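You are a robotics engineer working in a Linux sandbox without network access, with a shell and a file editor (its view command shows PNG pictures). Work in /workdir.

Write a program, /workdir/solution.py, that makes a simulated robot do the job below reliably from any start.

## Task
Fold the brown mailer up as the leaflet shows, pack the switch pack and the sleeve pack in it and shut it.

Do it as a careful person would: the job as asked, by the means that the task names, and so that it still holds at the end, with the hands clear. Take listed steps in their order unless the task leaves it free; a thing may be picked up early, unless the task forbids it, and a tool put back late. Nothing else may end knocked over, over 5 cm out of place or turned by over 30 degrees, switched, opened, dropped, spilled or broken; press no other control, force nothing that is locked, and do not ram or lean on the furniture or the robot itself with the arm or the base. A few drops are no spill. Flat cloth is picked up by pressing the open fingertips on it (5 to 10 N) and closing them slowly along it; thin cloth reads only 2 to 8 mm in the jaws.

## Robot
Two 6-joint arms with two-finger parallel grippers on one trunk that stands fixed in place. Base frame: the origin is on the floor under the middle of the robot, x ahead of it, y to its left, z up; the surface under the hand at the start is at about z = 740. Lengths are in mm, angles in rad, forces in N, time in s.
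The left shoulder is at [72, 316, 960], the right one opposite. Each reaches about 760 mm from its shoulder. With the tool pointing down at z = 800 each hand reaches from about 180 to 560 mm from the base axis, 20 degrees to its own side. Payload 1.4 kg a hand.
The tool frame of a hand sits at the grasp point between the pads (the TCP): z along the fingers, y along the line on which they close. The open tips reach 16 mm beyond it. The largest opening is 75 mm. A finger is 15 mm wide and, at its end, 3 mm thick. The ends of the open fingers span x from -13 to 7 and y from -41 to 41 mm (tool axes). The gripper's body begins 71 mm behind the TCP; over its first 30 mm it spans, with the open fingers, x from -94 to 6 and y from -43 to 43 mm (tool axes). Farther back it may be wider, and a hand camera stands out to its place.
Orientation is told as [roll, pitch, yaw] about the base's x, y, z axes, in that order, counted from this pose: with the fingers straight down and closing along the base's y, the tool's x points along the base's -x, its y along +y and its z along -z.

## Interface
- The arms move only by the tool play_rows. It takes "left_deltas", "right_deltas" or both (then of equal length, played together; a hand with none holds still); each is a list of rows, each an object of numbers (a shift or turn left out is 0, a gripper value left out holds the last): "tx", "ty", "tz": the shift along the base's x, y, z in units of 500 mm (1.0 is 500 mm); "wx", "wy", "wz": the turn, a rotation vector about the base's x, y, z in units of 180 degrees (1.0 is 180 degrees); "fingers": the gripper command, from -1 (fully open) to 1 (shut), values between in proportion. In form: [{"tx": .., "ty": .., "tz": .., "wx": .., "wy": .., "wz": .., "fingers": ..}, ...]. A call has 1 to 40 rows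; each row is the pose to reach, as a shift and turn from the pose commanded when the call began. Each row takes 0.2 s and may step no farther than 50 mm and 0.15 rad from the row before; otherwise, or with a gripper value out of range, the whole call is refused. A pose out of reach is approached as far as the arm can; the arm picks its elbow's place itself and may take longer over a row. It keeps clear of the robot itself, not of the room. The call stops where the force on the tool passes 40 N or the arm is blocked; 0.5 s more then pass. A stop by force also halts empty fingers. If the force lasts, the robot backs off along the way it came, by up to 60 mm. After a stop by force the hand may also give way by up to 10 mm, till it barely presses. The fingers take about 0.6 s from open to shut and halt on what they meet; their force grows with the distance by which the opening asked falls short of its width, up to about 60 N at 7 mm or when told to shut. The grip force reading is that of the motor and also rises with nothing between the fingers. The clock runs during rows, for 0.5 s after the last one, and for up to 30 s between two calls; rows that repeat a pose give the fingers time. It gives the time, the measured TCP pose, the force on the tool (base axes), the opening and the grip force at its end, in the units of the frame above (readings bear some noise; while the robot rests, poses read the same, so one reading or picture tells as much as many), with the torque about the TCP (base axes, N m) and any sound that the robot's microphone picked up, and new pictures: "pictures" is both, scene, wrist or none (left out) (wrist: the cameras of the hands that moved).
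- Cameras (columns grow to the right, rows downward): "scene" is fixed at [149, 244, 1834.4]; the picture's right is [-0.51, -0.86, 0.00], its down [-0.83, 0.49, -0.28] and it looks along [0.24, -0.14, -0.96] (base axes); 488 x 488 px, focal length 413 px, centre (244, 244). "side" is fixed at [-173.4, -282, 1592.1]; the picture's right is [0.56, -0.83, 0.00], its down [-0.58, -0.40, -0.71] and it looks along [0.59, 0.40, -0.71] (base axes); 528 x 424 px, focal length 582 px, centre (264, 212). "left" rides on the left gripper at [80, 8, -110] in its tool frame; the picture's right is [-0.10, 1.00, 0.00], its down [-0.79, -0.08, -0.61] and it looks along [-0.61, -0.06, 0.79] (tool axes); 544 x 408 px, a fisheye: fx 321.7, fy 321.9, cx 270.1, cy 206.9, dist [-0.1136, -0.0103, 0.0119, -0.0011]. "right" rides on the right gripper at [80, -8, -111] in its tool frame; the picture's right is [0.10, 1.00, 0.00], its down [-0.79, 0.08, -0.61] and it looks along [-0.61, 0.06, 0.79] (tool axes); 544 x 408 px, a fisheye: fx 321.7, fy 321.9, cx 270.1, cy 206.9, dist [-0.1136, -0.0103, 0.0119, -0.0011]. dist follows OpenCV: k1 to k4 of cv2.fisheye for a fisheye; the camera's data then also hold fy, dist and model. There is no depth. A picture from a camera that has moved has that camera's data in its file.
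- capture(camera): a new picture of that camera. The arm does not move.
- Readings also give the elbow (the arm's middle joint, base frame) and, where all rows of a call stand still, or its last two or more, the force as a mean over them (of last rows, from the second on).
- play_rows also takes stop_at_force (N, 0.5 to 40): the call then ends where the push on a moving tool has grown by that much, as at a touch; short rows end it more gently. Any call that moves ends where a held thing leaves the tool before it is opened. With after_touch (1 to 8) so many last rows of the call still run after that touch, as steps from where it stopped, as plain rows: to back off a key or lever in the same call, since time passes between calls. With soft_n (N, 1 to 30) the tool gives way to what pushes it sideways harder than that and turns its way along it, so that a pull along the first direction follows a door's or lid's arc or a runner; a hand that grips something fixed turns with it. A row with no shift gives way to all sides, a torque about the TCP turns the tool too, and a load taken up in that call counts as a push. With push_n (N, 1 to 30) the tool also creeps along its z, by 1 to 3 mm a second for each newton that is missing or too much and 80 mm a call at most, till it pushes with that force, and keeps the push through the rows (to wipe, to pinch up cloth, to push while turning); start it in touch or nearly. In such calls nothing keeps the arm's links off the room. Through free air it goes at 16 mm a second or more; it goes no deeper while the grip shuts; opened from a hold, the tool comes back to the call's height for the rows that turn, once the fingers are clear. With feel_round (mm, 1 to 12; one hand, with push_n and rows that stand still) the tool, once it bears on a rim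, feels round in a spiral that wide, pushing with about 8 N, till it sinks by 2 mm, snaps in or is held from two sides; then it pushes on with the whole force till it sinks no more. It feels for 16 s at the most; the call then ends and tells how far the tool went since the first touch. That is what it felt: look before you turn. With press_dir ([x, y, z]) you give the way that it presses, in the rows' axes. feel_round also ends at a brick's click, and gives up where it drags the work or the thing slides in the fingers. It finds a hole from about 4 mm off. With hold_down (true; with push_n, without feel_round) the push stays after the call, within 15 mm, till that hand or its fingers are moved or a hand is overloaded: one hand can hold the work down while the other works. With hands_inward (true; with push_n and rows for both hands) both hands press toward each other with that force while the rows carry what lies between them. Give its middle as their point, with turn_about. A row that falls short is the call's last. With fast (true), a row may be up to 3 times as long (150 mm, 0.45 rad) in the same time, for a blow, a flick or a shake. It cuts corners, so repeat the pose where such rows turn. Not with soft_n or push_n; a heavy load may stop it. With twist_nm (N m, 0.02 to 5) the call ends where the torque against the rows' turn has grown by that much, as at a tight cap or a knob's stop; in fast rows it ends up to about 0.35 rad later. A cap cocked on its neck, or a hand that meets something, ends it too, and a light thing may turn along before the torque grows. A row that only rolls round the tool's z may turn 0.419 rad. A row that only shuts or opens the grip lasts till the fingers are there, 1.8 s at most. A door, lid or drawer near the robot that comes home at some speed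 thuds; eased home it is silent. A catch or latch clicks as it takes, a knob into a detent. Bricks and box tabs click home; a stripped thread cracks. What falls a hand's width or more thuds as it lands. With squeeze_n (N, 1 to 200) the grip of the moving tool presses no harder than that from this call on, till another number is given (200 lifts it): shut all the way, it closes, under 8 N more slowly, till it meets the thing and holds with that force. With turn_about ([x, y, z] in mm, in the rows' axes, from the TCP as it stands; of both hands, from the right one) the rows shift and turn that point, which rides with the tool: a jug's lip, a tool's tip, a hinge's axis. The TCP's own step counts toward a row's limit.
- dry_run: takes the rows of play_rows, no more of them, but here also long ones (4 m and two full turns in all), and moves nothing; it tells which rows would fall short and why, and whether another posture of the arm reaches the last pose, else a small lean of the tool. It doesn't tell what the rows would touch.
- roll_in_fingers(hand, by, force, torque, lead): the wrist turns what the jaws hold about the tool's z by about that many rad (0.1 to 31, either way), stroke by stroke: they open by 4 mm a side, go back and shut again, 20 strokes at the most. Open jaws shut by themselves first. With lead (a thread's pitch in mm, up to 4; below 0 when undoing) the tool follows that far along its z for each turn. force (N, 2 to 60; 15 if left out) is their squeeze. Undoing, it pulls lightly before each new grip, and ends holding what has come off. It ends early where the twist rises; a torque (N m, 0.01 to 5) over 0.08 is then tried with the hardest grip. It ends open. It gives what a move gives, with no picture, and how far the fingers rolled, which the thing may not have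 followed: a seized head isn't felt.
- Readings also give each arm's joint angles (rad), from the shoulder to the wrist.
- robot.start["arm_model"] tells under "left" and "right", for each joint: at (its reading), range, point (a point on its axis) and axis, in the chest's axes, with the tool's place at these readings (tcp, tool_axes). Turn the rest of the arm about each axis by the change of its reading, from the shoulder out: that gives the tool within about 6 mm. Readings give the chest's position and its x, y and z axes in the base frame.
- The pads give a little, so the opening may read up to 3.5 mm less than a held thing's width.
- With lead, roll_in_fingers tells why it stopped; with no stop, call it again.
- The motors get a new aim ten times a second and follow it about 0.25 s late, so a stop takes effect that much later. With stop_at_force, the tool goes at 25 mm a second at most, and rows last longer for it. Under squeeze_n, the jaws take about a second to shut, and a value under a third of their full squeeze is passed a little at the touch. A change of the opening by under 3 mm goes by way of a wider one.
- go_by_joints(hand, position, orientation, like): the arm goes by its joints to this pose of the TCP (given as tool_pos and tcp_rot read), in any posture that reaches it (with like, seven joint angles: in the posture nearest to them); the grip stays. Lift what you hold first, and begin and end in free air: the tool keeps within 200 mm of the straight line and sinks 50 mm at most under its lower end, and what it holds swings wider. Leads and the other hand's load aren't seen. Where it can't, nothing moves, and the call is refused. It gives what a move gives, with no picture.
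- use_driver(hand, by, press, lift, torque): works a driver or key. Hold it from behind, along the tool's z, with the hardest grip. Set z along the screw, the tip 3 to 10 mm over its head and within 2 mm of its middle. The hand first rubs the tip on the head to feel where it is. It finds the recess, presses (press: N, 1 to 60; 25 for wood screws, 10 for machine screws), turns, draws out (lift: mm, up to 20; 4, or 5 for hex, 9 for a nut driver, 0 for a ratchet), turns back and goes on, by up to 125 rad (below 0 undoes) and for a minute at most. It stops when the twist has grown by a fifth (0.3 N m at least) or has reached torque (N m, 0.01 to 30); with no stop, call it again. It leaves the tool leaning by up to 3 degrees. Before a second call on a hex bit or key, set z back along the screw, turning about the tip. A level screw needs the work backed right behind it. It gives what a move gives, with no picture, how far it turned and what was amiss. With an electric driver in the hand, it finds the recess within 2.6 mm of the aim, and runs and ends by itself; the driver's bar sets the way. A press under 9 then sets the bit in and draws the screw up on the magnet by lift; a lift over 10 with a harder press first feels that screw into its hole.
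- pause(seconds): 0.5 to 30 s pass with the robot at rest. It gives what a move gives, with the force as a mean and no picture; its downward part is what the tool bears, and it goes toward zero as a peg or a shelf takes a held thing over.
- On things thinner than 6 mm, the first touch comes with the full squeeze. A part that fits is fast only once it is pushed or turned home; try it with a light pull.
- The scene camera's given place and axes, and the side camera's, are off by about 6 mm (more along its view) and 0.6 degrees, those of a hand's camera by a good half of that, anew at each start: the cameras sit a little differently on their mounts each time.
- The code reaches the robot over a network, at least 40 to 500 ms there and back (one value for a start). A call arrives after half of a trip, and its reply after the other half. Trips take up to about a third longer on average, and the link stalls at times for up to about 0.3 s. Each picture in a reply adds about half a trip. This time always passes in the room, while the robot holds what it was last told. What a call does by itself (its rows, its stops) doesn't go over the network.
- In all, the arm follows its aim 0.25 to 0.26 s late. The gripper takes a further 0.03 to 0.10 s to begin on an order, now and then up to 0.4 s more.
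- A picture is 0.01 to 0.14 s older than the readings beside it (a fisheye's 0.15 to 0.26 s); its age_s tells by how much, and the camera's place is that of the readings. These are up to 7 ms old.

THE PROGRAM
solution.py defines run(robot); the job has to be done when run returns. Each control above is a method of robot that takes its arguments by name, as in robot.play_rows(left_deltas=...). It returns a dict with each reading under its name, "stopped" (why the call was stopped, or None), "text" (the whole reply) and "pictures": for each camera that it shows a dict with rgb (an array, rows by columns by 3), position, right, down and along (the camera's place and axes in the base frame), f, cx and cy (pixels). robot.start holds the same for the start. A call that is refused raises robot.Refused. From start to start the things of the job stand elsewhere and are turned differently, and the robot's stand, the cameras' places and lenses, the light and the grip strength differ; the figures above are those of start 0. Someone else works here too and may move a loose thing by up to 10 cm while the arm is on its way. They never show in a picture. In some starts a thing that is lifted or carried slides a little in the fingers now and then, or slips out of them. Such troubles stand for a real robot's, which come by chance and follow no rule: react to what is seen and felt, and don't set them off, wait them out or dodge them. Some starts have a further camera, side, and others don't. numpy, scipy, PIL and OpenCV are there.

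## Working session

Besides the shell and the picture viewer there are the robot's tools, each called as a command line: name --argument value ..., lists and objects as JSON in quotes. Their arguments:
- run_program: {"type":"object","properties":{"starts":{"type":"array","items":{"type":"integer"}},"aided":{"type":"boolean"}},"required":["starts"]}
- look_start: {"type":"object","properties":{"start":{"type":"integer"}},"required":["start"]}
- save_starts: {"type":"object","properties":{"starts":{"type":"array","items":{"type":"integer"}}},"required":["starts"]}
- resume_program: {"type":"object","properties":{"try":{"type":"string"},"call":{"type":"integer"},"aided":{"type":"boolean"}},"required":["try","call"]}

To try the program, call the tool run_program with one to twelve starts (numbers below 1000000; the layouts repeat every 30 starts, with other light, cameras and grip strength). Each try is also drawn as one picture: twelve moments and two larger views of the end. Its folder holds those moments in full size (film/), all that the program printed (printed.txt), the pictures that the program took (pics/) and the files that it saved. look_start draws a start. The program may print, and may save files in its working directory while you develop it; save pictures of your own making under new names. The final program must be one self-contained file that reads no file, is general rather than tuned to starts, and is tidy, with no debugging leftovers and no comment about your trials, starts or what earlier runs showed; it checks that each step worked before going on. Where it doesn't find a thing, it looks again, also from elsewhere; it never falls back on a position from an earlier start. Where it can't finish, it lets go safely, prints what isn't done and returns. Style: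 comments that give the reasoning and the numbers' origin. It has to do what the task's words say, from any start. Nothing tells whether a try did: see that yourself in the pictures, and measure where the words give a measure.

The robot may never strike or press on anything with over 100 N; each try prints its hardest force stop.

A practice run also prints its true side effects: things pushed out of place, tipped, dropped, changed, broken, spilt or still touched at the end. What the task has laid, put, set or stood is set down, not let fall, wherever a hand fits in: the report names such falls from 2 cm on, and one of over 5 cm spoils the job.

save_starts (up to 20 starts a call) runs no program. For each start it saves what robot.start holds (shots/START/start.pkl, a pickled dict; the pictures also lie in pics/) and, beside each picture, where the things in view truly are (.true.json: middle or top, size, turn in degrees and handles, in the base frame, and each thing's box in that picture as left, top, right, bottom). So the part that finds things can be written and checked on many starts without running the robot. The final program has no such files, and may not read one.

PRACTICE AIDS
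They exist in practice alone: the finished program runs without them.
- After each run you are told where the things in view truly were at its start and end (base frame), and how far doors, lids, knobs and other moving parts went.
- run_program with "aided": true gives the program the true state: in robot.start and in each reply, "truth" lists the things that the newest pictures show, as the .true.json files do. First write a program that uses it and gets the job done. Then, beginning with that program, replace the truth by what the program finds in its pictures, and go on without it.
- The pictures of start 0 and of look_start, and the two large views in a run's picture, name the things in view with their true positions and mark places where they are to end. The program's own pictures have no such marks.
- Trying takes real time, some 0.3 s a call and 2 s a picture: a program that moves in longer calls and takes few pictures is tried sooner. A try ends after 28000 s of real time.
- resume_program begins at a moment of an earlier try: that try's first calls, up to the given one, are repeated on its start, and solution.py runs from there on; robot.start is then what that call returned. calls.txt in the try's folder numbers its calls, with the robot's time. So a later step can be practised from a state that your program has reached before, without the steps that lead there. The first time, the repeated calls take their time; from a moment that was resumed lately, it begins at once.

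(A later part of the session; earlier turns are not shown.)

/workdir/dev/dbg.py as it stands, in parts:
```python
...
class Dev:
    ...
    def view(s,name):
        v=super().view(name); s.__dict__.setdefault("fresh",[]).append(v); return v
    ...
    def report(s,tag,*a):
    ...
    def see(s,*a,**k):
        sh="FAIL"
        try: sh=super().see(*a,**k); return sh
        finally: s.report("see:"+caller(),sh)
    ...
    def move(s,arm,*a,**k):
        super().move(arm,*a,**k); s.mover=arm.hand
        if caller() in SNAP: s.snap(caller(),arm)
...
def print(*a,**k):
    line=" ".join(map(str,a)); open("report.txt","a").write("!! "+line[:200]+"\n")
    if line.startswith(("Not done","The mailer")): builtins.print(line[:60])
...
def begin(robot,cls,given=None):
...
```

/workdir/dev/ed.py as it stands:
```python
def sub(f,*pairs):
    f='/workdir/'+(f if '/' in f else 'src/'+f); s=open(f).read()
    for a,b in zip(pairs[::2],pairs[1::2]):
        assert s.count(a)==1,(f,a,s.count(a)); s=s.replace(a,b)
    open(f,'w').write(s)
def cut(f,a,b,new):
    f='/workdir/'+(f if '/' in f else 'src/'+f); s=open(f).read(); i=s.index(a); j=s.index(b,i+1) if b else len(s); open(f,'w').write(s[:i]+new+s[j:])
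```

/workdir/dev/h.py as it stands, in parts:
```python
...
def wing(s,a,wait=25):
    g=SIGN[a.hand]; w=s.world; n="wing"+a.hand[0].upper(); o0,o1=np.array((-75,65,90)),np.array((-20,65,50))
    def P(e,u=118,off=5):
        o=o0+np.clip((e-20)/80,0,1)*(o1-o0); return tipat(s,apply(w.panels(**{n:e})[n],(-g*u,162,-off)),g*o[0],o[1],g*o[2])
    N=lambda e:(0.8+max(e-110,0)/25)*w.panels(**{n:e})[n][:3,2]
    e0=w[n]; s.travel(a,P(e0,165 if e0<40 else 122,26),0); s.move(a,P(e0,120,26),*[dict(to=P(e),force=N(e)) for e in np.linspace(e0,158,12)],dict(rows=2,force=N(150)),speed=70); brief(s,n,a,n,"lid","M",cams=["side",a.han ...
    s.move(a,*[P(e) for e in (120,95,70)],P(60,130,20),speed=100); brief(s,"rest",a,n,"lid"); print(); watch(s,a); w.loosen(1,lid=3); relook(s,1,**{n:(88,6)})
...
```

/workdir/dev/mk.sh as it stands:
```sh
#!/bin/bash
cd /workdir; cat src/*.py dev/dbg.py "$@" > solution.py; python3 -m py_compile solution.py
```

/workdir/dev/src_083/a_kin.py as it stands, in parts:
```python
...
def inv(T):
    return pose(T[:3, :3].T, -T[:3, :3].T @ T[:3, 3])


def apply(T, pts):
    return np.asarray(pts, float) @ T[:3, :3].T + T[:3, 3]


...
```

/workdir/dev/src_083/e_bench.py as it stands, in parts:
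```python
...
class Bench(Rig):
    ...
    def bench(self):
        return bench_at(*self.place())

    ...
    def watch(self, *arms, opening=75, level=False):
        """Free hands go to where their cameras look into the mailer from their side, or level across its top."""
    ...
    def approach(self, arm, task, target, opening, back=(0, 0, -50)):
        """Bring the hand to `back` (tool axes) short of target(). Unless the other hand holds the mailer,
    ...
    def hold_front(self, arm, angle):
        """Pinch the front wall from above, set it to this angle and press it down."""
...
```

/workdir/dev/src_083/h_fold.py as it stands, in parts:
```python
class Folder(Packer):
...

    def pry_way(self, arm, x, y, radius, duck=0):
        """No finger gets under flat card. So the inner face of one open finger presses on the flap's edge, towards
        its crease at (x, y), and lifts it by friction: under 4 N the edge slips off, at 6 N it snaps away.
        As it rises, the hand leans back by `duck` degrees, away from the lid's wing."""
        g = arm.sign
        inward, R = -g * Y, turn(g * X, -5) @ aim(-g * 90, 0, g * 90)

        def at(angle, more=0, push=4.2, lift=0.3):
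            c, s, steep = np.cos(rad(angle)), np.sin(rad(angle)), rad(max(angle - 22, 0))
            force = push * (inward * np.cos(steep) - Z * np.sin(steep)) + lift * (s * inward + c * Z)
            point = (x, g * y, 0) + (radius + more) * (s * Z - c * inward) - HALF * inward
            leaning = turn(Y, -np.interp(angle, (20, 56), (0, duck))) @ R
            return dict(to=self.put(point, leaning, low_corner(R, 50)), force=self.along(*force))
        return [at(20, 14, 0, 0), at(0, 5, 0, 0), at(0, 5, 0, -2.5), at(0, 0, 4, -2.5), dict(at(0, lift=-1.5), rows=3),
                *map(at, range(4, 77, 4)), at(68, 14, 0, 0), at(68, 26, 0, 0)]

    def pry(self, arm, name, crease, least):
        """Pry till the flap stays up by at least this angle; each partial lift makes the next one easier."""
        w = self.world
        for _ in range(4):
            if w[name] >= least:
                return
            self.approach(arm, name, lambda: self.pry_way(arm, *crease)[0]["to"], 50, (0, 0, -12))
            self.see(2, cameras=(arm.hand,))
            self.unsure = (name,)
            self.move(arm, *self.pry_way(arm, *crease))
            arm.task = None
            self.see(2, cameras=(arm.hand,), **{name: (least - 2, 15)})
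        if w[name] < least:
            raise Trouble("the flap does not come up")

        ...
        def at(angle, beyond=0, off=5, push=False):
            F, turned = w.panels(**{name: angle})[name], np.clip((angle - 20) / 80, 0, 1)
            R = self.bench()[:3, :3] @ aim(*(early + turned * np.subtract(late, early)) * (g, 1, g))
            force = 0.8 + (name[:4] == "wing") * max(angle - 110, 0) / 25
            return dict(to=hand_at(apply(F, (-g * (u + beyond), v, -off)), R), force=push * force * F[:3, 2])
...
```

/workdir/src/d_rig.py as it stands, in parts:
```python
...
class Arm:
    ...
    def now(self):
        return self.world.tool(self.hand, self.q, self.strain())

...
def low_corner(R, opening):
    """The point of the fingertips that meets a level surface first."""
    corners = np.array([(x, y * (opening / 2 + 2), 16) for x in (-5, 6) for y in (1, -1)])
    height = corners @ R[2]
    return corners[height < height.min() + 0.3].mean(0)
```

resume_program --try "runs/084_start85" --call 209 --aided true

```text
start 85: the program ran to its end; ended at 665 s after 99 calls; force stops 0; side effects: sm box front is still touched; picture: runs/087_start85/film.png
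truly, at the start (base frame, mm): brown mailer middle [421.0, 47.0, 741.0], turned -69.0 degrees; switch pack middle [523.0, -206.0, 749.0], turned -146.0 degrees; brown mailer inside top [425.0, 48.0, 743.0], turned -69.0 degrees; sleeve pack middle [354.0, 451.0, 748.0], turned 163.0 degrees; brown mailer left inner wall middle [351.0, 225.0, 741.0], turned to 0.0 degrees (shut 90.0, open 0.0); brown mailer left wall top middle [363.0, 194.0, 741.0], turned to 0.0 degrees (shut 90.0, open 0.0); brown mailer left outer wall middle [376.0, 162.0, 741.0], turned to -0.0 degrees (shut 90.0, open 0.0); scrap tray middle [455.0, -490.0, 754.0], turned -90.0 degrees; brown mailer left front ear middle [299.0, 122.0, 741.0], turned to -0.0 degrees (shut 90.0, open 0.0); rusty switch middle [360.0, -600.0, 744.0], turned -85.0 degrees; brown mailer left back ear middle [459.0, 185.0, 741.0], turned to 0.0 degrees (shut 90.0, open 0.0); brown mailer front wall middle [340.0, 15.0, 741.0], turned to 0.0 degrees (shut 90.0, open 0.0); brown mailer left lid wing middle [544.0, 207.0, 741.0], turned to 0.0 degrees (shut 90.0, open 0.0); brown mailer back wall middle [502.0, 78.0, 741.0], turned to -0.0 degrees (shut 90.0, open 0.0); switch lead middle [505.0, -587.0, 742.0]; bright switch middle [500.0, -625.0, 744.0], turned -96.0 degrees
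truly, at the end (base frame, mm): brown mailer middle [415.0, 16.0, 742.0], turned -91.0 degrees; switch pack middle [568.0, -331.0, 749.0], turned -160.0 degrees; brown mailer inside top [419.0, 15.0, 743.0], turned -91.0 degrees; sleeve pack middle [354.0, 451.0, 748.0], turned 163.0 degrees; brown mailer left front ear middle [385.0, 103.0, 771.0], turned to 96.4 degrees (shut 90.0, open 0.0); brown mailer front wall middle [358.0, 17.0, 772.0], turned to 90.1 degrees (shut 90.0, open 0.0); brown mailer right wall top middle [411.0, -142.0, 742.0], turned to 0.4 degrees (shut 90.0, open 0.0); brown mailer right inner wall middle [410.0, -175.0, 742.0], turned to 0.6 degrees (shut 90.0, open 0.0); brown mailer left outer wall middle [417.0, 140.0, 742.0], turned to 0.2 degrees (shut 90.0, open 0.0); brown mailer right front ear middle [381.0, -73.0, 771.0], turned to 92.0 degrees (shut 90.0, open 0.0); brown mailer left back ear middle [457.0, 107.0, 776.0], turned to 85.3 degrees (shut 90.0, open 0.0); brown mailer right outer wall middle [412.0, -108.0, 742.0], turned to 0.0 degrees (shut 90.0, open 0.0); brown mailer right back ear middle [453.0, -76.0, 776.0], turned to 87.4 degrees (shut 90.0, open 0.0); brown mailer right lid wing middle [500.0, -91.0, 854.0], turned to 0.4 degrees (shut 90.0, open 0.0); brown mailer left wall top middle [418.0, 173.0, 742.0], turned to -0.1 degrees (shut 90.0, open 0.0); brown mailer back wall middle [479.0, 14.0, 771.0], turned to 74.6 degrees (shut 90.0, open 0.0)
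truly, parts that move: brown mailer left inner wall turns from 90 (shut) to 0 (open) degrees: 0 at the start, 0 to 0.1 on the way, 0.1 at the end; brown mailer left wall top turns from 90 (shut) to 0 (open) degrees: 0 at the start, -0.1 to 0 on the way, -0.1 at the end; brown mailer left outer wall turns from 90 (shut) to 0 (open) degrees: -0 at the start, -0 to 0.3 on the way, 0.2 at the end; brown mailer left front ear turns from 90 (shut) to 0 (open) degrees: -0 at the start, -0 to 96.5 on the way, 96.4 at the end; brown mailer left back ear turns from 90 (shut) to 0 (open) degrees: 0 at the start, 0 to 85.5 on the way, 85.3 at the end; brown mailer front wall turns from 90 (shut) to 0 (open) degrees: 0 at the start, 0 to 90.1 on the way, 90.1 at the end; brown mailer left lid wing turns from 90 (shut) to 0 (open) degrees: 0 at the start, -21.3 to 0 on the way, -21.3 at the end; brown mailer back wall turns from 90 (shut) to 0 (open) degrees: -0 at the start, -0 to 74.6 on the way, 74.6 at the end
216 fast [  -7.3 -219.7   15.9] felt [-0.7 -4.6 -0.5] [4.1, 3.6, 3.3]
221 slow [  -7.6 -218.8   16.5] felt [-0.9 -5.1 -0.9] [4.4, 4.2, 3.8]
226 hard [  -8.7 -218.8   15.4] felt [-0.3 -6.6 -0.7] [4.1, 4.0, 3.6]
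232 fast [  -8.  -219.1   16.4] felt [-0.5 -5.  -1.4] [4.5, 4.0, 3.6]
237 slow [  -9.1 -219.    15.4] felt [ 0.4 -4.7 -0.2] [4.2, 3.9, 3.5]
242 hard [  -8.8 -218.3   16.9] felt [ 0.3 -4.9 -0.8] [4.0, 4.8, 4.4]
248 fast [  -8.1 -219.4   15.9] felt [-0.5 -4.7 -2.3] [4.0, 4.0, 3.6]
253 slow [  -7.6 -219.1   15.9] felt [ 2.6 -2.7 -3.1] [4.3, 3.9, 3.5]
258 hard [  -7.3 -218.3   16.6] felt [ 0.5 -5.5 -2.3] [3.8, 4.8, 4.4]
264 fast [  -8.2 -219.2   16.4] felt [-0.4 -5.1 -1.7] [3.9, 4.5, 4.1]
269 slow [  -8.4 -219.3   15.7] felt [-0.3 -4.4 -2.5] [4.3, 3.7, 3.3]
274 hard [  -8.4 -218.5   16.3] felt [-1.8 -6.3 -1.2] [3.7, 4.8, 4.4]
280 fast [  -8.2 -218.8   15.4] felt [-0.6 -5.9 -2.2] [4.1, 3.8, 3.4]
285 slow [  -8.6 -219.1   15.5] felt [-1.  -6.1 -2.6] [4.5, 3.6, 3.2]
290 hard [  -8.3 -218.    16. ] felt [-0.5 -5.6 -1.1] [3.8, 4.5, 4.1]
296 fast [  -9.  -219.4   16. ] felt [-0.4 -4.6 -1.3] [4.1, 4.1, 3.7]
301 slow [  -8.9 -219.1   15.4] felt [ 0.5 -4.6 -1.6] [4.0, 4.0, 3.6]
306 hard [  -8.4 -218.7   15.8] felt [-0.4 -6.8 -0.9] [3.4, 4.9, 4.5]
```

```bash
cd /workdir/dev; python3 - <<'E'
from ed import *
sub('h_fold.py','def pry_way(self, arm, x, y, radius, duck=0):','def pry_way(self, arm, x, y, radius, duck=0, press=4.2):','push=4.2, lift=0.3','push=press, lift=0.3',
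'''each partial lift makes the next one easier."""
        w = self.world
        for _ in range(4):
''','''each partial lift makes the next one easier.
        The joints' friction may eat a newton of the push, so that is raised if the edge keeps slipping off."""
        w = self.world
        for press in (4.2, 4.4, 4.9, 5.4):
''','self.move(arm, *self.pry_way(arm, *crease))','self.move(arm, *self.pry_way(arm, *crease, press=press))')
E
cd ..; cat > dev/x_pry.py <<'E'
def run(robot):
    s,tag=begin(robot,Folder); arm=s.right; w=s.world; crease=-7,157.6,63,22
    s.watch(arm); s.hold_front(s.left,89); s.see(3,cameras=("right",))
    for k in (3.4,3.8,4.9,4.9,5.4):
        s.approach(arm,"topR",lambda:s.pry_way(arm,*crease)[0]["to"],50,(0,0,-12)); s.see(2,cameras=("right",))
        s.move(arm,*s.pry_way(arm,*crease,press=k)); s.view("right"); tr=dict(s.robot.truth); arm.task=None
        builtins.print(s.robot.n,k,[tr.get(n+"R") for n in("outer","top","inner")]); s.report("x")
        if tr.get("topR",0)>10: break
E
bash dev/mk.sh dev/x_pry.py
```

```text
(no output)
```

resume_program --try "runs/084_start85" --call 209 --aided true

```text
start 85: the program ran to its end; ended at 537 s after 19 calls; force stops 0; side effects: sm box front is still touched; picture: runs/088_start85/film.png
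truly, at the start (base frame, mm): brown mailer middle [421.0, 47.0, 741.0], turned -69.0 degrees; switch pack middle [523.0, -206.0, 749.0], turned -146.0 degrees; brown mailer inside top [425.0, 48.0, 743.0], turned -69.0 degrees; sleeve pack middle [354.0, 451.0, 748.0], turned 163.0 degrees; brown mailer left inner wall middle [351.0, 225.0, 741.0], turned to 0.0 degrees (shut 90.0, open 0.0); brown mailer left wall top middle [363.0, 194.0, 741.0], turned to 0.0 degrees (shut 90.0, open 0.0); brown mailer left outer wall middle [376.0, 162.0, 741.0], turned to -0.0 degrees (shut 90.0, open 0.0); scrap tray middle [455.0, -490.0, 754.0], turned -90.0 degrees; brown mailer left front ear middle [299.0, 122.0, 741.0], turned to -0.0 degrees (shut 90.0, open 0.0); rusty switch middle [360.0, -600.0, 744.0], turned -85.0 degrees; brown mailer left back ear middle [459.0, 185.0, 741.0], turned to 0.0 degrees (shut 90.0, open 0.0); brown mailer front wall middle [340.0, 15.0, 741.0], turned to 0.0 degrees (shut 90.0, open 0.0); brown mailer left lid wing middle [544.0, 207.0, 741.0], turned to 0.0 degrees (shut 90.0, open 0.0); brown mailer back wall middle [502.0, 78.0, 741.0], turned to -0.0 degrees (shut 90.0, open 0.0); switch lead middle [505.0, -587.0, 742.0]; bright switch middle [500.0, -625.0, 744.0], turned -96.0 degrees
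truly, at the end (base frame, mm): brown mailer middle [414.0, 14.0, 742.0], turned -92.0 degrees; switch pack middle [568.0, -331.0, 749.0], turned -160.0 degrees; brown mailer inside top [418.0, 14.0, 743.0], turned -92.0 degrees; sleeve pack middle [354.0, 451.0, 748.0], turned 163.0 degrees; brown mailer left front ear middle [385.0, 102.0, 771.0], turned to 96.5 degrees (shut 90.0, open 0.0); brown mailer front wall middle [357.0, 15.0, 772.0], turned to 89.7 degrees (shut 90.0, open 0.0); brown mailer right inner wall middle [409.0, -173.0, 759.0], turned to 0.9 degrees (shut 90.0, open 0.0); brown mailer right wall top middle [410.0, -144.0, 743.0], turned to 27.1 degrees (shut 90.0, open 0.0); brown mailer left outer wall middle [418.0, 138.0, 742.0], turned to 0.3 degrees (shut 90.0, open 0.0); brown mailer right front ear middle [380.0, -74.0, 771.0], turned to 92.1 degrees (shut 90.0, open 0.0); brown mailer left back ear middle [457.0, 104.0, 776.0], turned to 85.4 degrees (shut 90.0, open 0.0); brown mailer right outer wall middle [410.0, -110.0, 742.0], turned to -0.0 degrees (shut 90.0, open 0.0); brown mailer right back ear middle [452.0, -78.0, 776.0], turned to 87.5 degrees (shut 90.0, open 0.0); brown mailer right lid wing middle [498.0, -93.0, 854.0], turned to 0.4 degrees (shut 90.0, open 0.0); brown mailer left wall top middle [418.0, 171.0, 742.0], turned to -0.1 degrees (shut 90.0, open 0.0); brown mailer back wall middle [479.0, 12.0, 771.0], turned to 74.6 degrees (shut 90.0, open 0.0)
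truly, parts that move: brown mailer left inner wall turns from 90 (shut) to 0 (open) degrees: 0 at the start, 0 to 0.1 on the way, 0.1 at the end; brown mailer left wall top turns from 90 (shut) to 0 (open) degrees: 0 at the start, -0.1 to 0 on the way, -0.1 at the end; brown mailer left outer wall turns from 90 (shut) to 0 (open) degrees: -0 at the start, -0 to 0.3 on the way, 0.3 at the end; brown mailer left front ear turns from 90 (shut) to 0 (open) degrees: -0 at the start, -0 to 96.5 on the way, 96.5 at the end; brown mailer left back ear turns from 90 (shut) to 0 (open) degrees: 0 at the start, 0 to 85.5 on the way, 85.4 at the end; brown mailer front wall turns from 90 (shut) to 0 (open) degrees: 0 at the start, 0 to 89.7 on the way, 89.7 at the end; brown mailer left lid wing turns from 90 (shut) to 0 (open) degrees: 0 at the start, -21.3 to 0 on the way, -21.3 at the end; brown mailer back wall turns from 90 (shut) to 0 (open) degrees: -0 at the start, -0 to 74.6 on the way, 74.6 at the end
216 3.4 [0.8, -0.7, -0.8]
220 3.8 [0.6, -0.6, -0.6]
224 4.9 [0.5, 1.0, -1.4]
228 4.9 [-0.0, 27.1, 0.9]
```

```bash
cd /workdir; sed -i 's/np.interp(angle, (20, 56), (0, duck))/np.interp(angle, (36, 58), (0, duck))/' src/h_fold.py; sed -i 's/(3.4,3.8,4.9,4.9,5.4)/(3.4,3.8,4.2,4.2,4.6,4.9)/' dev/x_pry.py; bash dev/mk.sh dev/x_pry.py
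```

```text
(no output)
```

resume_program --try "runs/084_start85" --call 209 --aided true

```text
start 85: the program ran to its end; ended at 559 s after 27 calls; force stops 0; side effects: sm box front is still touched; picture: runs/089_start85/film.png
truly, at the start (base frame, mm): brown mailer middle [421.0, 47.0, 741.0], turned -69.0 degrees; switch pack middle [523.0, -206.0, 749.0], turned -146.0 degrees; brown mailer inside top [425.0, 48.0, 743.0], turned -69.0 degrees; sleeve pack middle [354.0, 451.0, 748.0], turned 163.0 degrees; brown mailer left inner wall middle [351.0, 225.0, 741.0], turned to 0.0 degrees (shut 90.0, open 0.0); brown mailer left wall top middle [363.0, 194.0, 741.0], turned to 0.0 degrees (shut 90.0, open 0.0); brown mailer left outer wall middle [376.0, 162.0, 741.0], turned to -0.0 degrees (shut 90.0, open 0.0); scrap tray middle [455.0, -490.0, 754.0], turned -90.0 degrees; brown mailer left front ear middle [299.0, 122.0, 741.0], turned to -0.0 degrees (shut 90.0, open 0.0); rusty switch middle [360.0, -600.0, 744.0], turned -85.0 degrees; brown mailer left back ear middle [459.0, 185.0, 741.0], turned to 0.0 degrees (shut 90.0, open 0.0); brown mailer front wall middle [340.0, 15.0, 741.0], turned to 0.0 degrees (shut 90.0, open 0.0); brown mailer left lid wing middle [544.0, 207.0, 741.0], turned to 0.0 degrees (shut 90.0, open 0.0); brown mailer back wall middle [502.0, 78.0, 741.0], turned to -0.0 degrees (shut 90.0, open 0.0); switch lead middle [505.0, -587.0, 742.0]; bright switch middle [500.0, -625.0, 744.0], turned -96.0 degrees
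truly, at the end (base frame, mm): brown mailer middle [414.0, 14.0, 742.0], turned -92.0 degrees; switch pack middle [568.0, -331.0, 749.0], turned -160.0 degrees; brown mailer inside top [418.0, 14.0, 743.0], turned -92.0 degrees; sleeve pack middle [354.0, 451.0, 748.0], turned 163.0 degrees; brown mailer left front ear middle [385.0, 102.0, 771.0], turned to 96.5 degrees (shut 90.0, open 0.0); brown mailer front wall middle [357.0, 15.0, 772.0], turned to 89.8 degrees (shut 90.0, open 0.0); brown mailer right wall top middle [410.0, -144.0, 742.0], turned to 0.9 degrees (shut 90.0, open 0.0); brown mailer right inner wall middle [409.0, -177.0, 742.0], turned to -1.1 degrees (shut 90.0, open 0.0); brown mailer right front ear middle [380.0, -74.0, 771.0], turned to 92.1 degrees (shut 90.0, open 0.0); brown mailer left outer wall middle [418.0, 138.0, 742.0], turned to 0.3 degrees (shut 90.0, open 0.0); brown mailer right outer wall middle [410.0, -110.0, 742.0], turned to 0.1 degrees (shut 90.0, open 0.0); brown mailer left back ear middle [457.0, 105.0, 776.0], turned to 85.4 degrees (shut 90.0, open 0.0); brown mailer right back ear middle [452.0, -78.0, 776.0], turned to 87.5 degrees (shut 90.0, open 0.0); brown mailer right lid wing middle [498.0, -93.0, 854.0], turned to 0.4 degrees (shut 90.0, open 0.0); brown mailer left wall top middle [418.0, 172.0, 742.0], turned to -0.1 degrees (shut 90.0, open 0.0); brown mailer back wall middle [479.0, 12.0, 771.0], turned to 74.6 degrees (shut 90.0, open 0.0)
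truly, parts that move: brown mailer left inner wall turns from 90 (shut) to 0 (open) degrees: 0 at the start, 0 to 0.1 on the way, 0.1 at the end; brown mailer left wall top turns from 90 (shut) to 0 (open) degrees: 0 at the start, -0.1 to 0 on the way, -0.1 at the end; brown mailer left outer wall turns from 90 (shut) to 0 (open) degrees: -0 at the start, -0 to 0.3 on the way, 0.3 at the end; brown mailer left front ear turns from 90 (shut) to 0 (open) degrees: -0 at the start, -0 to 96.5 on the way, 96.5 at the end; brown mailer left back ear turns from 90 (shut) to 0 (open) degrees: 0 at the start, 0 to 85.5 on the way, 85.4 at the end; brown mailer front wall turns from 90 (shut) to 0 (open) degrees: 0 at the start, 0 to 89.8 on the way, 89.8 at the end; brown mailer left lid wing turns from 90 (shut) to 0 (open) degrees: 0 at the start, -21.3 to 0 on the way, -21.3 at the end; brown mailer back wall turns from 90 (shut) to 0 (open) degrees: -0 at the start, -0 to 74.6 on the way, 74.6 at the end
216 3.4 [0.8, -0.8, -0.8]
220 3.8 [0.6, -0.6, -0.6]
224 4.2 [0.6, -0.6, -0.6]
228 4.2 [0.5, -0.5, -0.6]
232 4.6 [0.6, -0.4, -0.7]
236 4.9 [0.1, 0.9, -1.1]
```

```bash
cd /workdir; sed -i 's/np.interp(angle, (36, 58), (0, duck))/np.interp(angle, (28, 56), (0, duck))/' src/h_fold.py; cat > dev/x_pry.py <<'E'
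def run(robot):
    s,tag=begin(robot,Folder); arm=s.right; w=s.world; crease=-7,157.6,63,22
    s.watch(arm); s.hold_front(s.left,89); s.see(3,cameras=("right",))
    for k,rows,n in ((3.8,1,8),(3.8,1,9),(3.8,1,10),(3.8,1,11),(3.8,1,12),(3.4,4,99),(3.8,4,99),(4.2,4,99),(4.6,4,99)):
        s.approach(arm,"topR",lambda:s.pry_way(arm,*crease)[0]["to"],50,(0,0,-12)); s.see(2,cameras=("right",))
        way=s.pry_way(arm,*crease,press=k); way[7:13]=[dict(x,rows=rows) for x in way[7:13]]; B=s.bench()
        s.move(arm,*way[:n]); s.view("right"); tr=dict(s.robot.truth); arm.task=None
        builtins.print(s.robot.n,k,rows,4*(n-5),apply(inv(B)@arm.now(),low_corner(way[0]["to"][:3,:3],50)),"felt",arm.felt@B[:3,:3],[tr.get(n+"R") for n in("outer","top","inner")]); s.report("x")
        if n<99: s.move(arm,way[0]); s.move(arm,way[-1]["to"],speed=200)
        elif tr.get("topR",0)>10: break
E
bash dev/mk.sh dev/x_pry.py
```

```text
(no output)
```

resume_program --try "runs/084_start85" --call 209 --aided true

```text
start 85: the program ran to its end; ended at 557 s after 38 calls; force stops 0; side effects: sm box front is still touched; picture: runs/090_start85/film.png
truly, at the start (base frame, mm): brown mailer middle [421.0, 47.0, 741.0], turned -69.0 degrees; switch pack middle [523.0, -206.0, 749.0], turned -146.0 degrees; brown mailer inside top [425.0, 48.0, 743.0], turned -69.0 degrees; sleeve pack middle [354.0, 451.0, 748.0], turned 163.0 degrees; brown mailer left inner wall middle [351.0, 225.0, 741.0], turned to 0.0 degrees (shut 90.0, open 0.0); brown mailer left wall top middle [363.0, 194.0, 741.0], turned to 0.0 degrees (shut 90.0, open 0.0); brown mailer left outer wall middle [376.0, 162.0, 741.0], turned to -0.0 degrees (shut 90.0, open 0.0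); scrap tray middle [455.0, -490.0, 754.0], turned -90.0 degrees; brown mailer left front ear middle [299.0, 122.0, 741.0], turned to -0.0 degrees (shut 90.0, open 0.0); rusty switch middle [360.0, -600.0, 744.0], turned -85.0 degrees; brown mailer left back ear middle [459.0, 185.0, 741.0], turned to 0.0 degrees (shut 90.0, open 0.0); brown mailer front wall middle [340.0, 15.0, 741.0], turned to 0.0 degrees (shut 90.0, open 0.0); brown mailer left lid wing middle [544.0, 207.0, 741.0], turned to 0.0 degrees (shut 90.0, open 0.0); brown mailer back wall middle [502.0, 78.0, 741.0], turned to -0.0 degrees (shut 90.0, open 0.0); switch lead middle [505.0, -587.0, 742.0]; bright switch middle [500.0, -625.0, 744.0], turned -96.0 degrees
truly, at the end (base frame, mm): brown mailer middle [414.0, 14.0, 742.0], turned -92.0 degrees; switch pack middle [568.0, -331.0, 749.0], turned -160.0 degrees; brown mailer inside top [418.0, 14.0, 743.0], turned -92.0 degrees; sleeve pack middle [354.0, 451.0, 748.0], turned 163.0 degrees; brown mailer left front ear middle [385.0, 102.0, 771.0], turned to 96.5 degrees (shut 90.0, open 0.0); brown mailer front wall middle [357.0, 15.0, 772.0], turned to 89.8 degrees (shut 90.0, open 0.0); brown mailer right inner wall middle [409.0, -175.0, 755.0], turned to -0.1 degrees (shut 90.0, open 0.0); brown mailer right wall top middle [410.0, -144.0, 743.0], turned to 21.2 degrees (shut 90.0, open 0.0); brown mailer left outer wall middle [418.0, 138.0, 742.0], turned to 0.3 degrees (shut 90.0, open 0.0); brown mailer right front ear middle [380.0, -74.0, 771.0], turned to 92.1 degrees (shut 90.0, open 0.0); brown mailer left back ear middle [457.0, 105.0, 776.0], turned to 85.4 degrees (shut 90.0, open 0.0); brown mailer right outer wall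 middle [411.0, -110.0, 742.0], turned to -0.0 degrees (shut 90.0, open 0.0); brown mailer right back ear middle [452.0, -78.0, 776.0], turned to 87.5 degrees (shut 90.0, open 0.0); brown mailer right lid wing middle [498.0, -93.0, 854.0], turned to 0.4 degrees (shut 90.0, open 0.0); brown mailer left wall top middle [418.0, 172.0, 742.0], turned to -0.1 degrees (shut 90.0, open 0.0); brown mailer back wall middle [479.0, 12.0, 771.0], turned to 74.6 degrees (shut 90.0, open 0.0)
truly, parts that move: brown mailer left inner wall turns from 90 (shut) to 0 (open) degrees: 0 at the start, 0 to 0.1 on the way, 0.1 at the end; brown mailer left wall top turns from 90 (shut) to 0 (open) degrees: 0 at the start, -0.1 to 0 on the way, -0.1 at the end; brown mailer left outer wall turns from 90 (shut) to 0 (open) degrees: -0 at the start, -0 to 0.3 on the way, 0.3 at the end; brown mailer left front ear turns from 90 (shut) to 0 (open) degrees: -0 at the start, -0 to 96.5 on the way, 96.5 at the end; brown mailer left back ear turns from 90 (shut) to 0 (open) degrees: 0 at the start, 0 to 85.5 on the way, 85.4 at the end; brown mailer front wall turns from 90 (shut) to 0 (open) degrees: 0 at the start, 0 to 89.8 on the way, 89.8 at the end; brown mailer left lid wing turns from 90 (shut) to 0 (open) degrees: 0 at the start, -21.3 to 0 on the way, -21.3 at the end; brown mailer back wall turns from 90 (shut) to 0 (open) degrees: -0 at the start, -0 to 74.6 on the way, 74.6 at the end
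216 3.8 1 12 [  -8.2 -220.6   11.9] felt [-0.8 -3.9 -0.8] [3.7, 2.2, 1.9]
222 3.8 1 16 [  -7.9 -218.9   16.9] felt [-0.8 -4.5 -1.7] [4.4, 4.7, 4.2]
228 3.8 1 20 [  -8.1 -218.4   20.4] felt [ 2.6 -4.1 -2. ] [4.7, 5.7, 5.3]
234 3.8 1 24 [  -7.2 -217.4   25.9] felt [ 3.9 -2.8 -1.8] [5.5, 7.0, 6.6]
240 3.8 1 28 [  -8.6 -216.3   28. ] felt [ 1.2 -4.3 -1.3] [5.5, 8.0, 7.6]
247 3.4 4 376 [  -8.  -193.    81.4] felt [ 1.5  1.1 -1.6] [-0.0, 21.2, -0.1]
```

```bash
cd /workdir; sed -i 's/for k,rows,n in .*/for k,rows,n in ((3.4,3,99),(3.8,3,99),(4.2,3,99),(4.6,3,99)):/; s/way\[7:13\]/way[5:16]/g' dev/x_pry.py; bash dev/mk.sh dev/x_pry.py
```

```text
(no output)
```

resume_program --try "runs/084_start85" --call 209 --aided true

```text
start 85: the program ran to its end; ended at 543 s after 18 calls; force stops 0; side effects: sm box front is still touched; picture: runs/091_start85/film.png
truly, at the start (base frame, mm): brown mailer middle [421.0, 47.0, 741.0], turned -69.0 degrees; switch pack middle [523.0, -206.0, 749.0], turned -146.0 degrees; brown mailer inside top [425.0, 48.0, 743.0], turned -69.0 degrees; sleeve pack middle [354.0, 451.0, 748.0], turned 163.0 degrees; brown mailer left inner wall middle [351.0, 225.0, 741.0], turned to 0.0 degrees (shut 90.0, open 0.0); brown mailer left wall top middle [363.0, 194.0, 741.0], turned to 0.0 degrees (shut 90.0, open 0.0); brown mailer left outer wall middle [376.0, 162.0, 741.0], turned to -0.0 degrees (shut 90.0, open 0.0); scrap tray middle [455.0, -490.0, 754.0], turned -90.0 degrees; brown mailer left front ear middle [299.0, 122.0, 741.0], turned to -0.0 degrees (shut 90.0, open 0.0); rusty switch middle [360.0, -600.0, 744.0], turned -85.0 degrees; brown mailer left back ear middle [459.0, 185.0, 741.0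], turned to 0.0 degrees (shut 90.0, open 0.0); brown mailer front wall middle [340.0, 15.0, 741.0], turned to 0.0 degrees (shut 90.0, open 0.0); brown mailer left lid wing middle [544.0, 207.0, 741.0], turned to 0.0 degrees (shut 90.0, open 0.0); brown mailer back wall middle [502.0, 78.0, 741.0], turned to -0.0 degrees (shut 90.0, open 0.0); switch lead middle [505.0, -587.0, 742.0]; bright switch middle [500.0, -625.0, 744.0], turned -96.0 degrees
truly, at the end (base frame, mm): brown mailer middle [414.0, 14.0, 742.0], turned -92.0 degrees; switch pack middle [568.0, -331.0, 749.0], turned -160.0 degrees; brown mailer inside top [418.0, 14.0, 743.0], turned -92.0 degrees; sleeve pack middle [354.0, 451.0, 748.0], turned 163.0 degrees; brown mailer left front ear middle [385.0, 102.0, 771.0], turned to 96.5 degrees (shut 90.0, open 0.0); brown mailer front wall middle [357.0, 15.0, 772.0], turned to 89.7 degrees (shut 90.0, open 0.0); brown mailer right inner wall middle [408.0, -174.0, 757.0], turned to 0.8 degrees (shut 90.0, open 0.0); brown mailer right wall top middle [409.0, -144.0, 743.0], turned to 24.5 degrees (shut 90.0, open 0.0); brown mailer left outer wall middle [417.0, 138.0, 742.0], turned to 0.3 degrees (shut 90.0, open 0.0); brown mailer right front ear middle [380.0, -74.0, 771.0], turned to 92.1 degrees (shut 90.0, open 0.0); brown mailer left back ear middle [457.0, 104.0, 776.0], turned to 85.4 degrees (shut 90.0, open 0.0); brown mailer right outer wall middle [410.0, -110.0, 742.0], turned to 0.0 degrees (shut 90.0, open 0.0); brown mailer right back ear middle [451.0, -78.0, 776.0], turned to 87.5 degrees (shut 90.0, open 0.0); brown mailer right lid wing middle [498.0, -93.0, 854.0], turned to 0.4 degrees (shut 90.0, open 0.0); brown mailer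 left wall top middle [418.0, 172.0, 742.0], turned to -0.1 degrees (shut 90.0, open 0.0); brown mailer back wall middle [478.0, 12.0, 771.0], turned to 74.6 degrees (shut 90.0, open 0.0)
truly, parts that move: brown mailer left inner wall turns from 90 (shut) to 0 (open) degrees: 0 at the start, 0 to 0.1 on the way, 0.1 at the end; brown mailer left wall top turns from 90 (shut) to 0 (open) degrees: 0 at the start, -0.1 to 0 on the way, -0.1 at the end; brown mailer left outer wall turns from 90 (shut) to 0 (open) degrees: -0 at the start, -0 to 0.3 on the way, 0.3 at the end; brown mailer left front ear turns from 90 (shut) to 0 (open) degrees: -0 at the start, -0 to 96.5 on the way, 96.5 at the end; brown mailer left back ear turns from 90 (shut) to 0 (open) degrees: 0 at the start, 0 to 85.5 on the way, 85.4 at the end; brown mailer front wall turns from 90 (shut) to 0 (open) degrees: 0 at the start, 0 to 89.7 on the way, 89.7 at the end; brown mailer left lid wing turns from 90 (shut) to 0 (open) degrees: 0 at the start, -21.3 to 0 on the way, -21.3 at the end; brown mailer back wall turns from 90 (shut) to 0 (open) degrees: -0 at the start, -0 to 74.6 on the way, 74.6 at the end
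217 3.4 3 376 [  -7.9 -189.9   82.6] felt [-0.6 -0.1 -1.2] [0.6, -0.6, -0.6]
222 3.8 3 376 [  -7.4 -189.3   82.7] felt [ 0.1  0.7 -3. ] [0.8, -0.7, -0.6]
227 4.2 3 376 [  -6.9 -192.3   82.8] felt [ 1.7  2.1 -1.8] [0.0, 24.5, 0.8]
```

```bash
cd /workdir/dev; python3 - <<'E'
from ed import *
sub('h_fold.py','duck=0, press=4.2):','duck=0, press=4.4):','(4.2, 4.4, 4.9, 5.4)','(4.4, 4.6, 5.0, 5.4)',
'''                *map(at, range(4, 77, 4)), at(68, 14, 0, 0), at(68, 26, 0, 0)]''','''                *[dict(at(a), rows=3 if a < 44 else 1) for a in range(4, 77, 4)], at(68, 14, 0, 0), at(68, 26, 0, 0)]''',
'''        As it rises, the hand leans back by `duck` degrees, away from the lid's wing."""''','''        It starts slowly, for the crease to yield. As it rises, the hand leans back by `duck` degrees, away from
        the lid's wing."""''')
E
cd ..; awk 'length>120{print FILENAME":"FNR": "$0}' src/*.py; cat src/a_kin.py | sed -n 30,155p
```

```text
src/f_setup.py:71:         poses = [hand_at(middle - (back + farther) * unit(away) + height * Z, aim(bearing + g * yaw, lean + more, g * spin))
src/g_packs.py:30:         for lean, tilt, along in sorted(kinds, key=lambda k: abs(k[0] - 8) + 2 * abs(k[1]) + abs(k[2]) / 2)[:2 if plain else None]:
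src/g_packs.py:31:             poses = [P @ pose(turn(Z, flip)) @ hand_at((along, 0, 4 + abs(tilt) / 2 - height / 2), turn(X, tilt) @ aim(0, lean))
src/g_packs.py:103:                   for x in np.arange(table.edge + 60, 560, 25) for y in range(280, 480, 15) for yaw in range(0, 360, 20)]
src/h_fold.py:66:         return panels, lambda angle: self.edge_grip(arm, panels(angle)[ear], u, 94.5 if name == "back" else -94.5, slant, flip)
src/h_fold.py:78:                                   *self.pry_way(arm, *crease)[:lying * 30:11]]) + poses_of(other, [self.flap_pose(other)]),
src/h_fold.py:131:         return ([at(first, 46 * (first < 40), 26), at(first, 1, 26), *[at(a, push=True) for a in np.linspace(first, top, 12)],
src/h_fold.py:197:             return at(93.2 + 53 * (np.cos(a) - np.cos(rad(tilt))), HALF + 53 * (np.sin(a) + np.sin(rad(tilt))), 53, tilt)
src/h_fold.py:213:         self.move(arm, at(64, 20, 40, force=(1, -2)), at(65, 13, 36, force=(1, -2)), dict(at(65, 13, 36, force=(1, -2)), rows=4),
src/h_fold.py:258:             self.approach(arm, "side flap's edge", lambda: self.roll_way(arm)[0]["to"], self.roll_way(arm)[0]["open"], (0, 0, 0))
src/h_fold.py:363:         points = {name: apply(inv(self.bench()) @ F[name], (-g * 8, v, -2)) for name, v in (("lid", 189), ("tuck", 263.5))}
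src/h_fold.py:377:                 + [at(lid - (a - tuck) / 15, a, "tuck", 60, 45, ((a - tuck) / 26, 0)) for a in np.linspace(tuck, 118, 7)],

# ---- Geometry

def unit(v):
    v = np.asarray(v, float)
    return v / np.linalg.norm(v)


def turn(axis, degrees):
    """Rotation matrix about an axis."""
    return cv2.Rodrigues(unit(axis) * rad(float(degrees)))[0]


def rotvec(R):
    return Rot.from_matrix(R).as_rotvec()


def from_rotvec(w):
    return cv2.Rodrigues(np.array(w, float))[0]


def pose(R=None, p=(0, 0, 0)):
    T = np.eye(4)
    if R is not None:
        T[:3, :3] = R
    T[:3, 3] = p
    return T


def inv(T):
    return pose(T[:3, :3].T, -T[:3, :3].T @ T[:3, 3])


def apply(T, pts):
    return np.asarray(pts, float) @ T[:3, :3].T + T[:3, 3]


def shifted(T, by):
    return pose(None, by) @ T


def wrap(degrees):
    return (degrees + 180) % 360 - 180


def between(A, B, s):
    """The pose at the share s of the way from A to B."""
    return pose(from_rotvec(s * rotvec(B[:3, :3] @ A[:3, :3].T)) @ A[:3, :3], A[:3, 3] + s * (B[:3, 3] - A[:3, 3]))


# ---- The arms. Ranges and link lengths are those of the robot's arm model, whose third joint is locked.

LIMITS = np.array([[-2.58, 3.01], [-1.53, 2.05], [0.42, 3.05], [-1.535, 1.535], [0.035, 3.106], [-2.059, 2.059]])


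def joints_for(hand, T):
    """The six joint angles that put the TCP at T (elbow up), or None out of reach."""
    s = SIGN[hand]
    x, z = T[:3, 0], T[:3, 2]
    w = T[:3, 3] - 166.3 * z - 44.0 * x - (60.0, 300.0 * s, 960.0)     # from the first joint to the wrist
    a = np.arctan2(w[1], w[0])
    ahead, side = np.array([np.cos(a), np.sin(a), 0]), np.array([-np.sin(a), np.cos(a), 0])
    pitch = np.arctan2(-z[2], z @ ahead)
    swing = np.arcsin(np.clip(z @ side, -1, 1))
    r, h = w @ ahead - 20 - 74 * np.cos(pitch), w[2] + 74 * np.sin(pitch)
    d, fore = np.hypot(r, h), np.hypot(245, 60)
    if d > 264 + fore - 1 or d < 40:
        return None
    q2 = np.arctan2(r, h) - np.arccos((264 ** 2 + d * d - fore ** 2) / (2 * 264 * d))
    q3 = np.arccos((d * d - 264 ** 2 - fore ** 2) / (2 * 264 * fore)) + np.arctan2(60, 245)
    x0 = -np.sin(pitch) * ahead - np.cos(pitch) * Z
    roll = np.arctan2(np.cross(x0, x) @ z, x0 @ x)
    return np.array([-s * a, q2, q3, pitch + np.pi / 2 - q2 - q3, np.pi / 2 + s * swing, -s * roll])


def chain(hand, q):
    """Frames of the six joints and the TCP for these joint angles."""
    s = SIGN[hand]
    steps = (((60, 300 * s, 960), -s * Z * q[0]), ((20, 0, 0), Y * q[1]), ((0, 0, 264), Y * (q[2] - np.pi / 2)),
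             ((245, 0, 60), Y * q[3]), ((74, 0, 0), s * Z * (q[4] - np.pi / 2)), ((0, 0, 0), -s * X * q[5]),
             ((166.3, 0, -44), Y * np.pi / 2))
    T, frames = np.eye(4), []
    for p, w in steps:
        T = T @ pose(from_rotvec(w), p)
        frames.append(T)
    return frames


def read_pose(reply, hand):
    return pose(Rot.from_euler("xyz", reply[hand + "_tcp_rot"]).as_matrix() @ DOWN, reply[hand + "_tool_pos"])


def read_joints(reply, hand):
    return np.delete(np.array(reply[hand + "_joint angles"], float), 2)


TIP = np.array([0.0, 0.0, 16.0])                    # the fingers' end in the tool frame
# How the joints yield, measured as the gap between commanded and read angles.
STIFF = np.array([80, 80, 80, 10, 10, 10.0])        # N m for each rad of that gap
DRAG = rad([0.27, 0.68, 0.5, 0.4, 0.46, 0.43])      # the gap that friction leaves in free air
SAG = np.array([0, 0, 0.04, 0, 0.08, 0])            # the share of the arm's weight that the motors don't make up for
MASSES = ((1, 1.47, (0, 0, 132)), (2, 0.98, (120, 0, 55)), (3, 0.47, (60, 0, 50)), (4, 0.4, (0, 0, 0)),
          (5, 0.7, (70, 0, 0)))                     # link, estimated kg, centre


def joint_axes(hand, links):
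    s = SIGN[hand]
    return (np.array([T[:3, :3] @ a for T, a in zip(links, (-s * Z, Y, Y, Y, s * Z, -s * X))]),
            np.array([T[:3, 3] for T in links[:6]]))


def jacobian(hand, links, point):
    """Metres that a point of the tool goes for each radian of each joint (6 x 3)."""
    axes, origins = joint_axes(hand, links)
    return np.cross(axes, point - origins) / 1000


def weight_torques(hand, links):
    axes, origins = joint_axes(hand, links)
    out = np.zeros(6)
    for k, mass, centre in MASSES:
        arm = apply(links[k], centre) - origins[:k + 1]
        out[:k + 1] += 9.81e-3 * mass * (axes[:k + 1, 0] * arm[:, 1] - axes[:k + 1, 1] * arm[:, 0])
    return out
```

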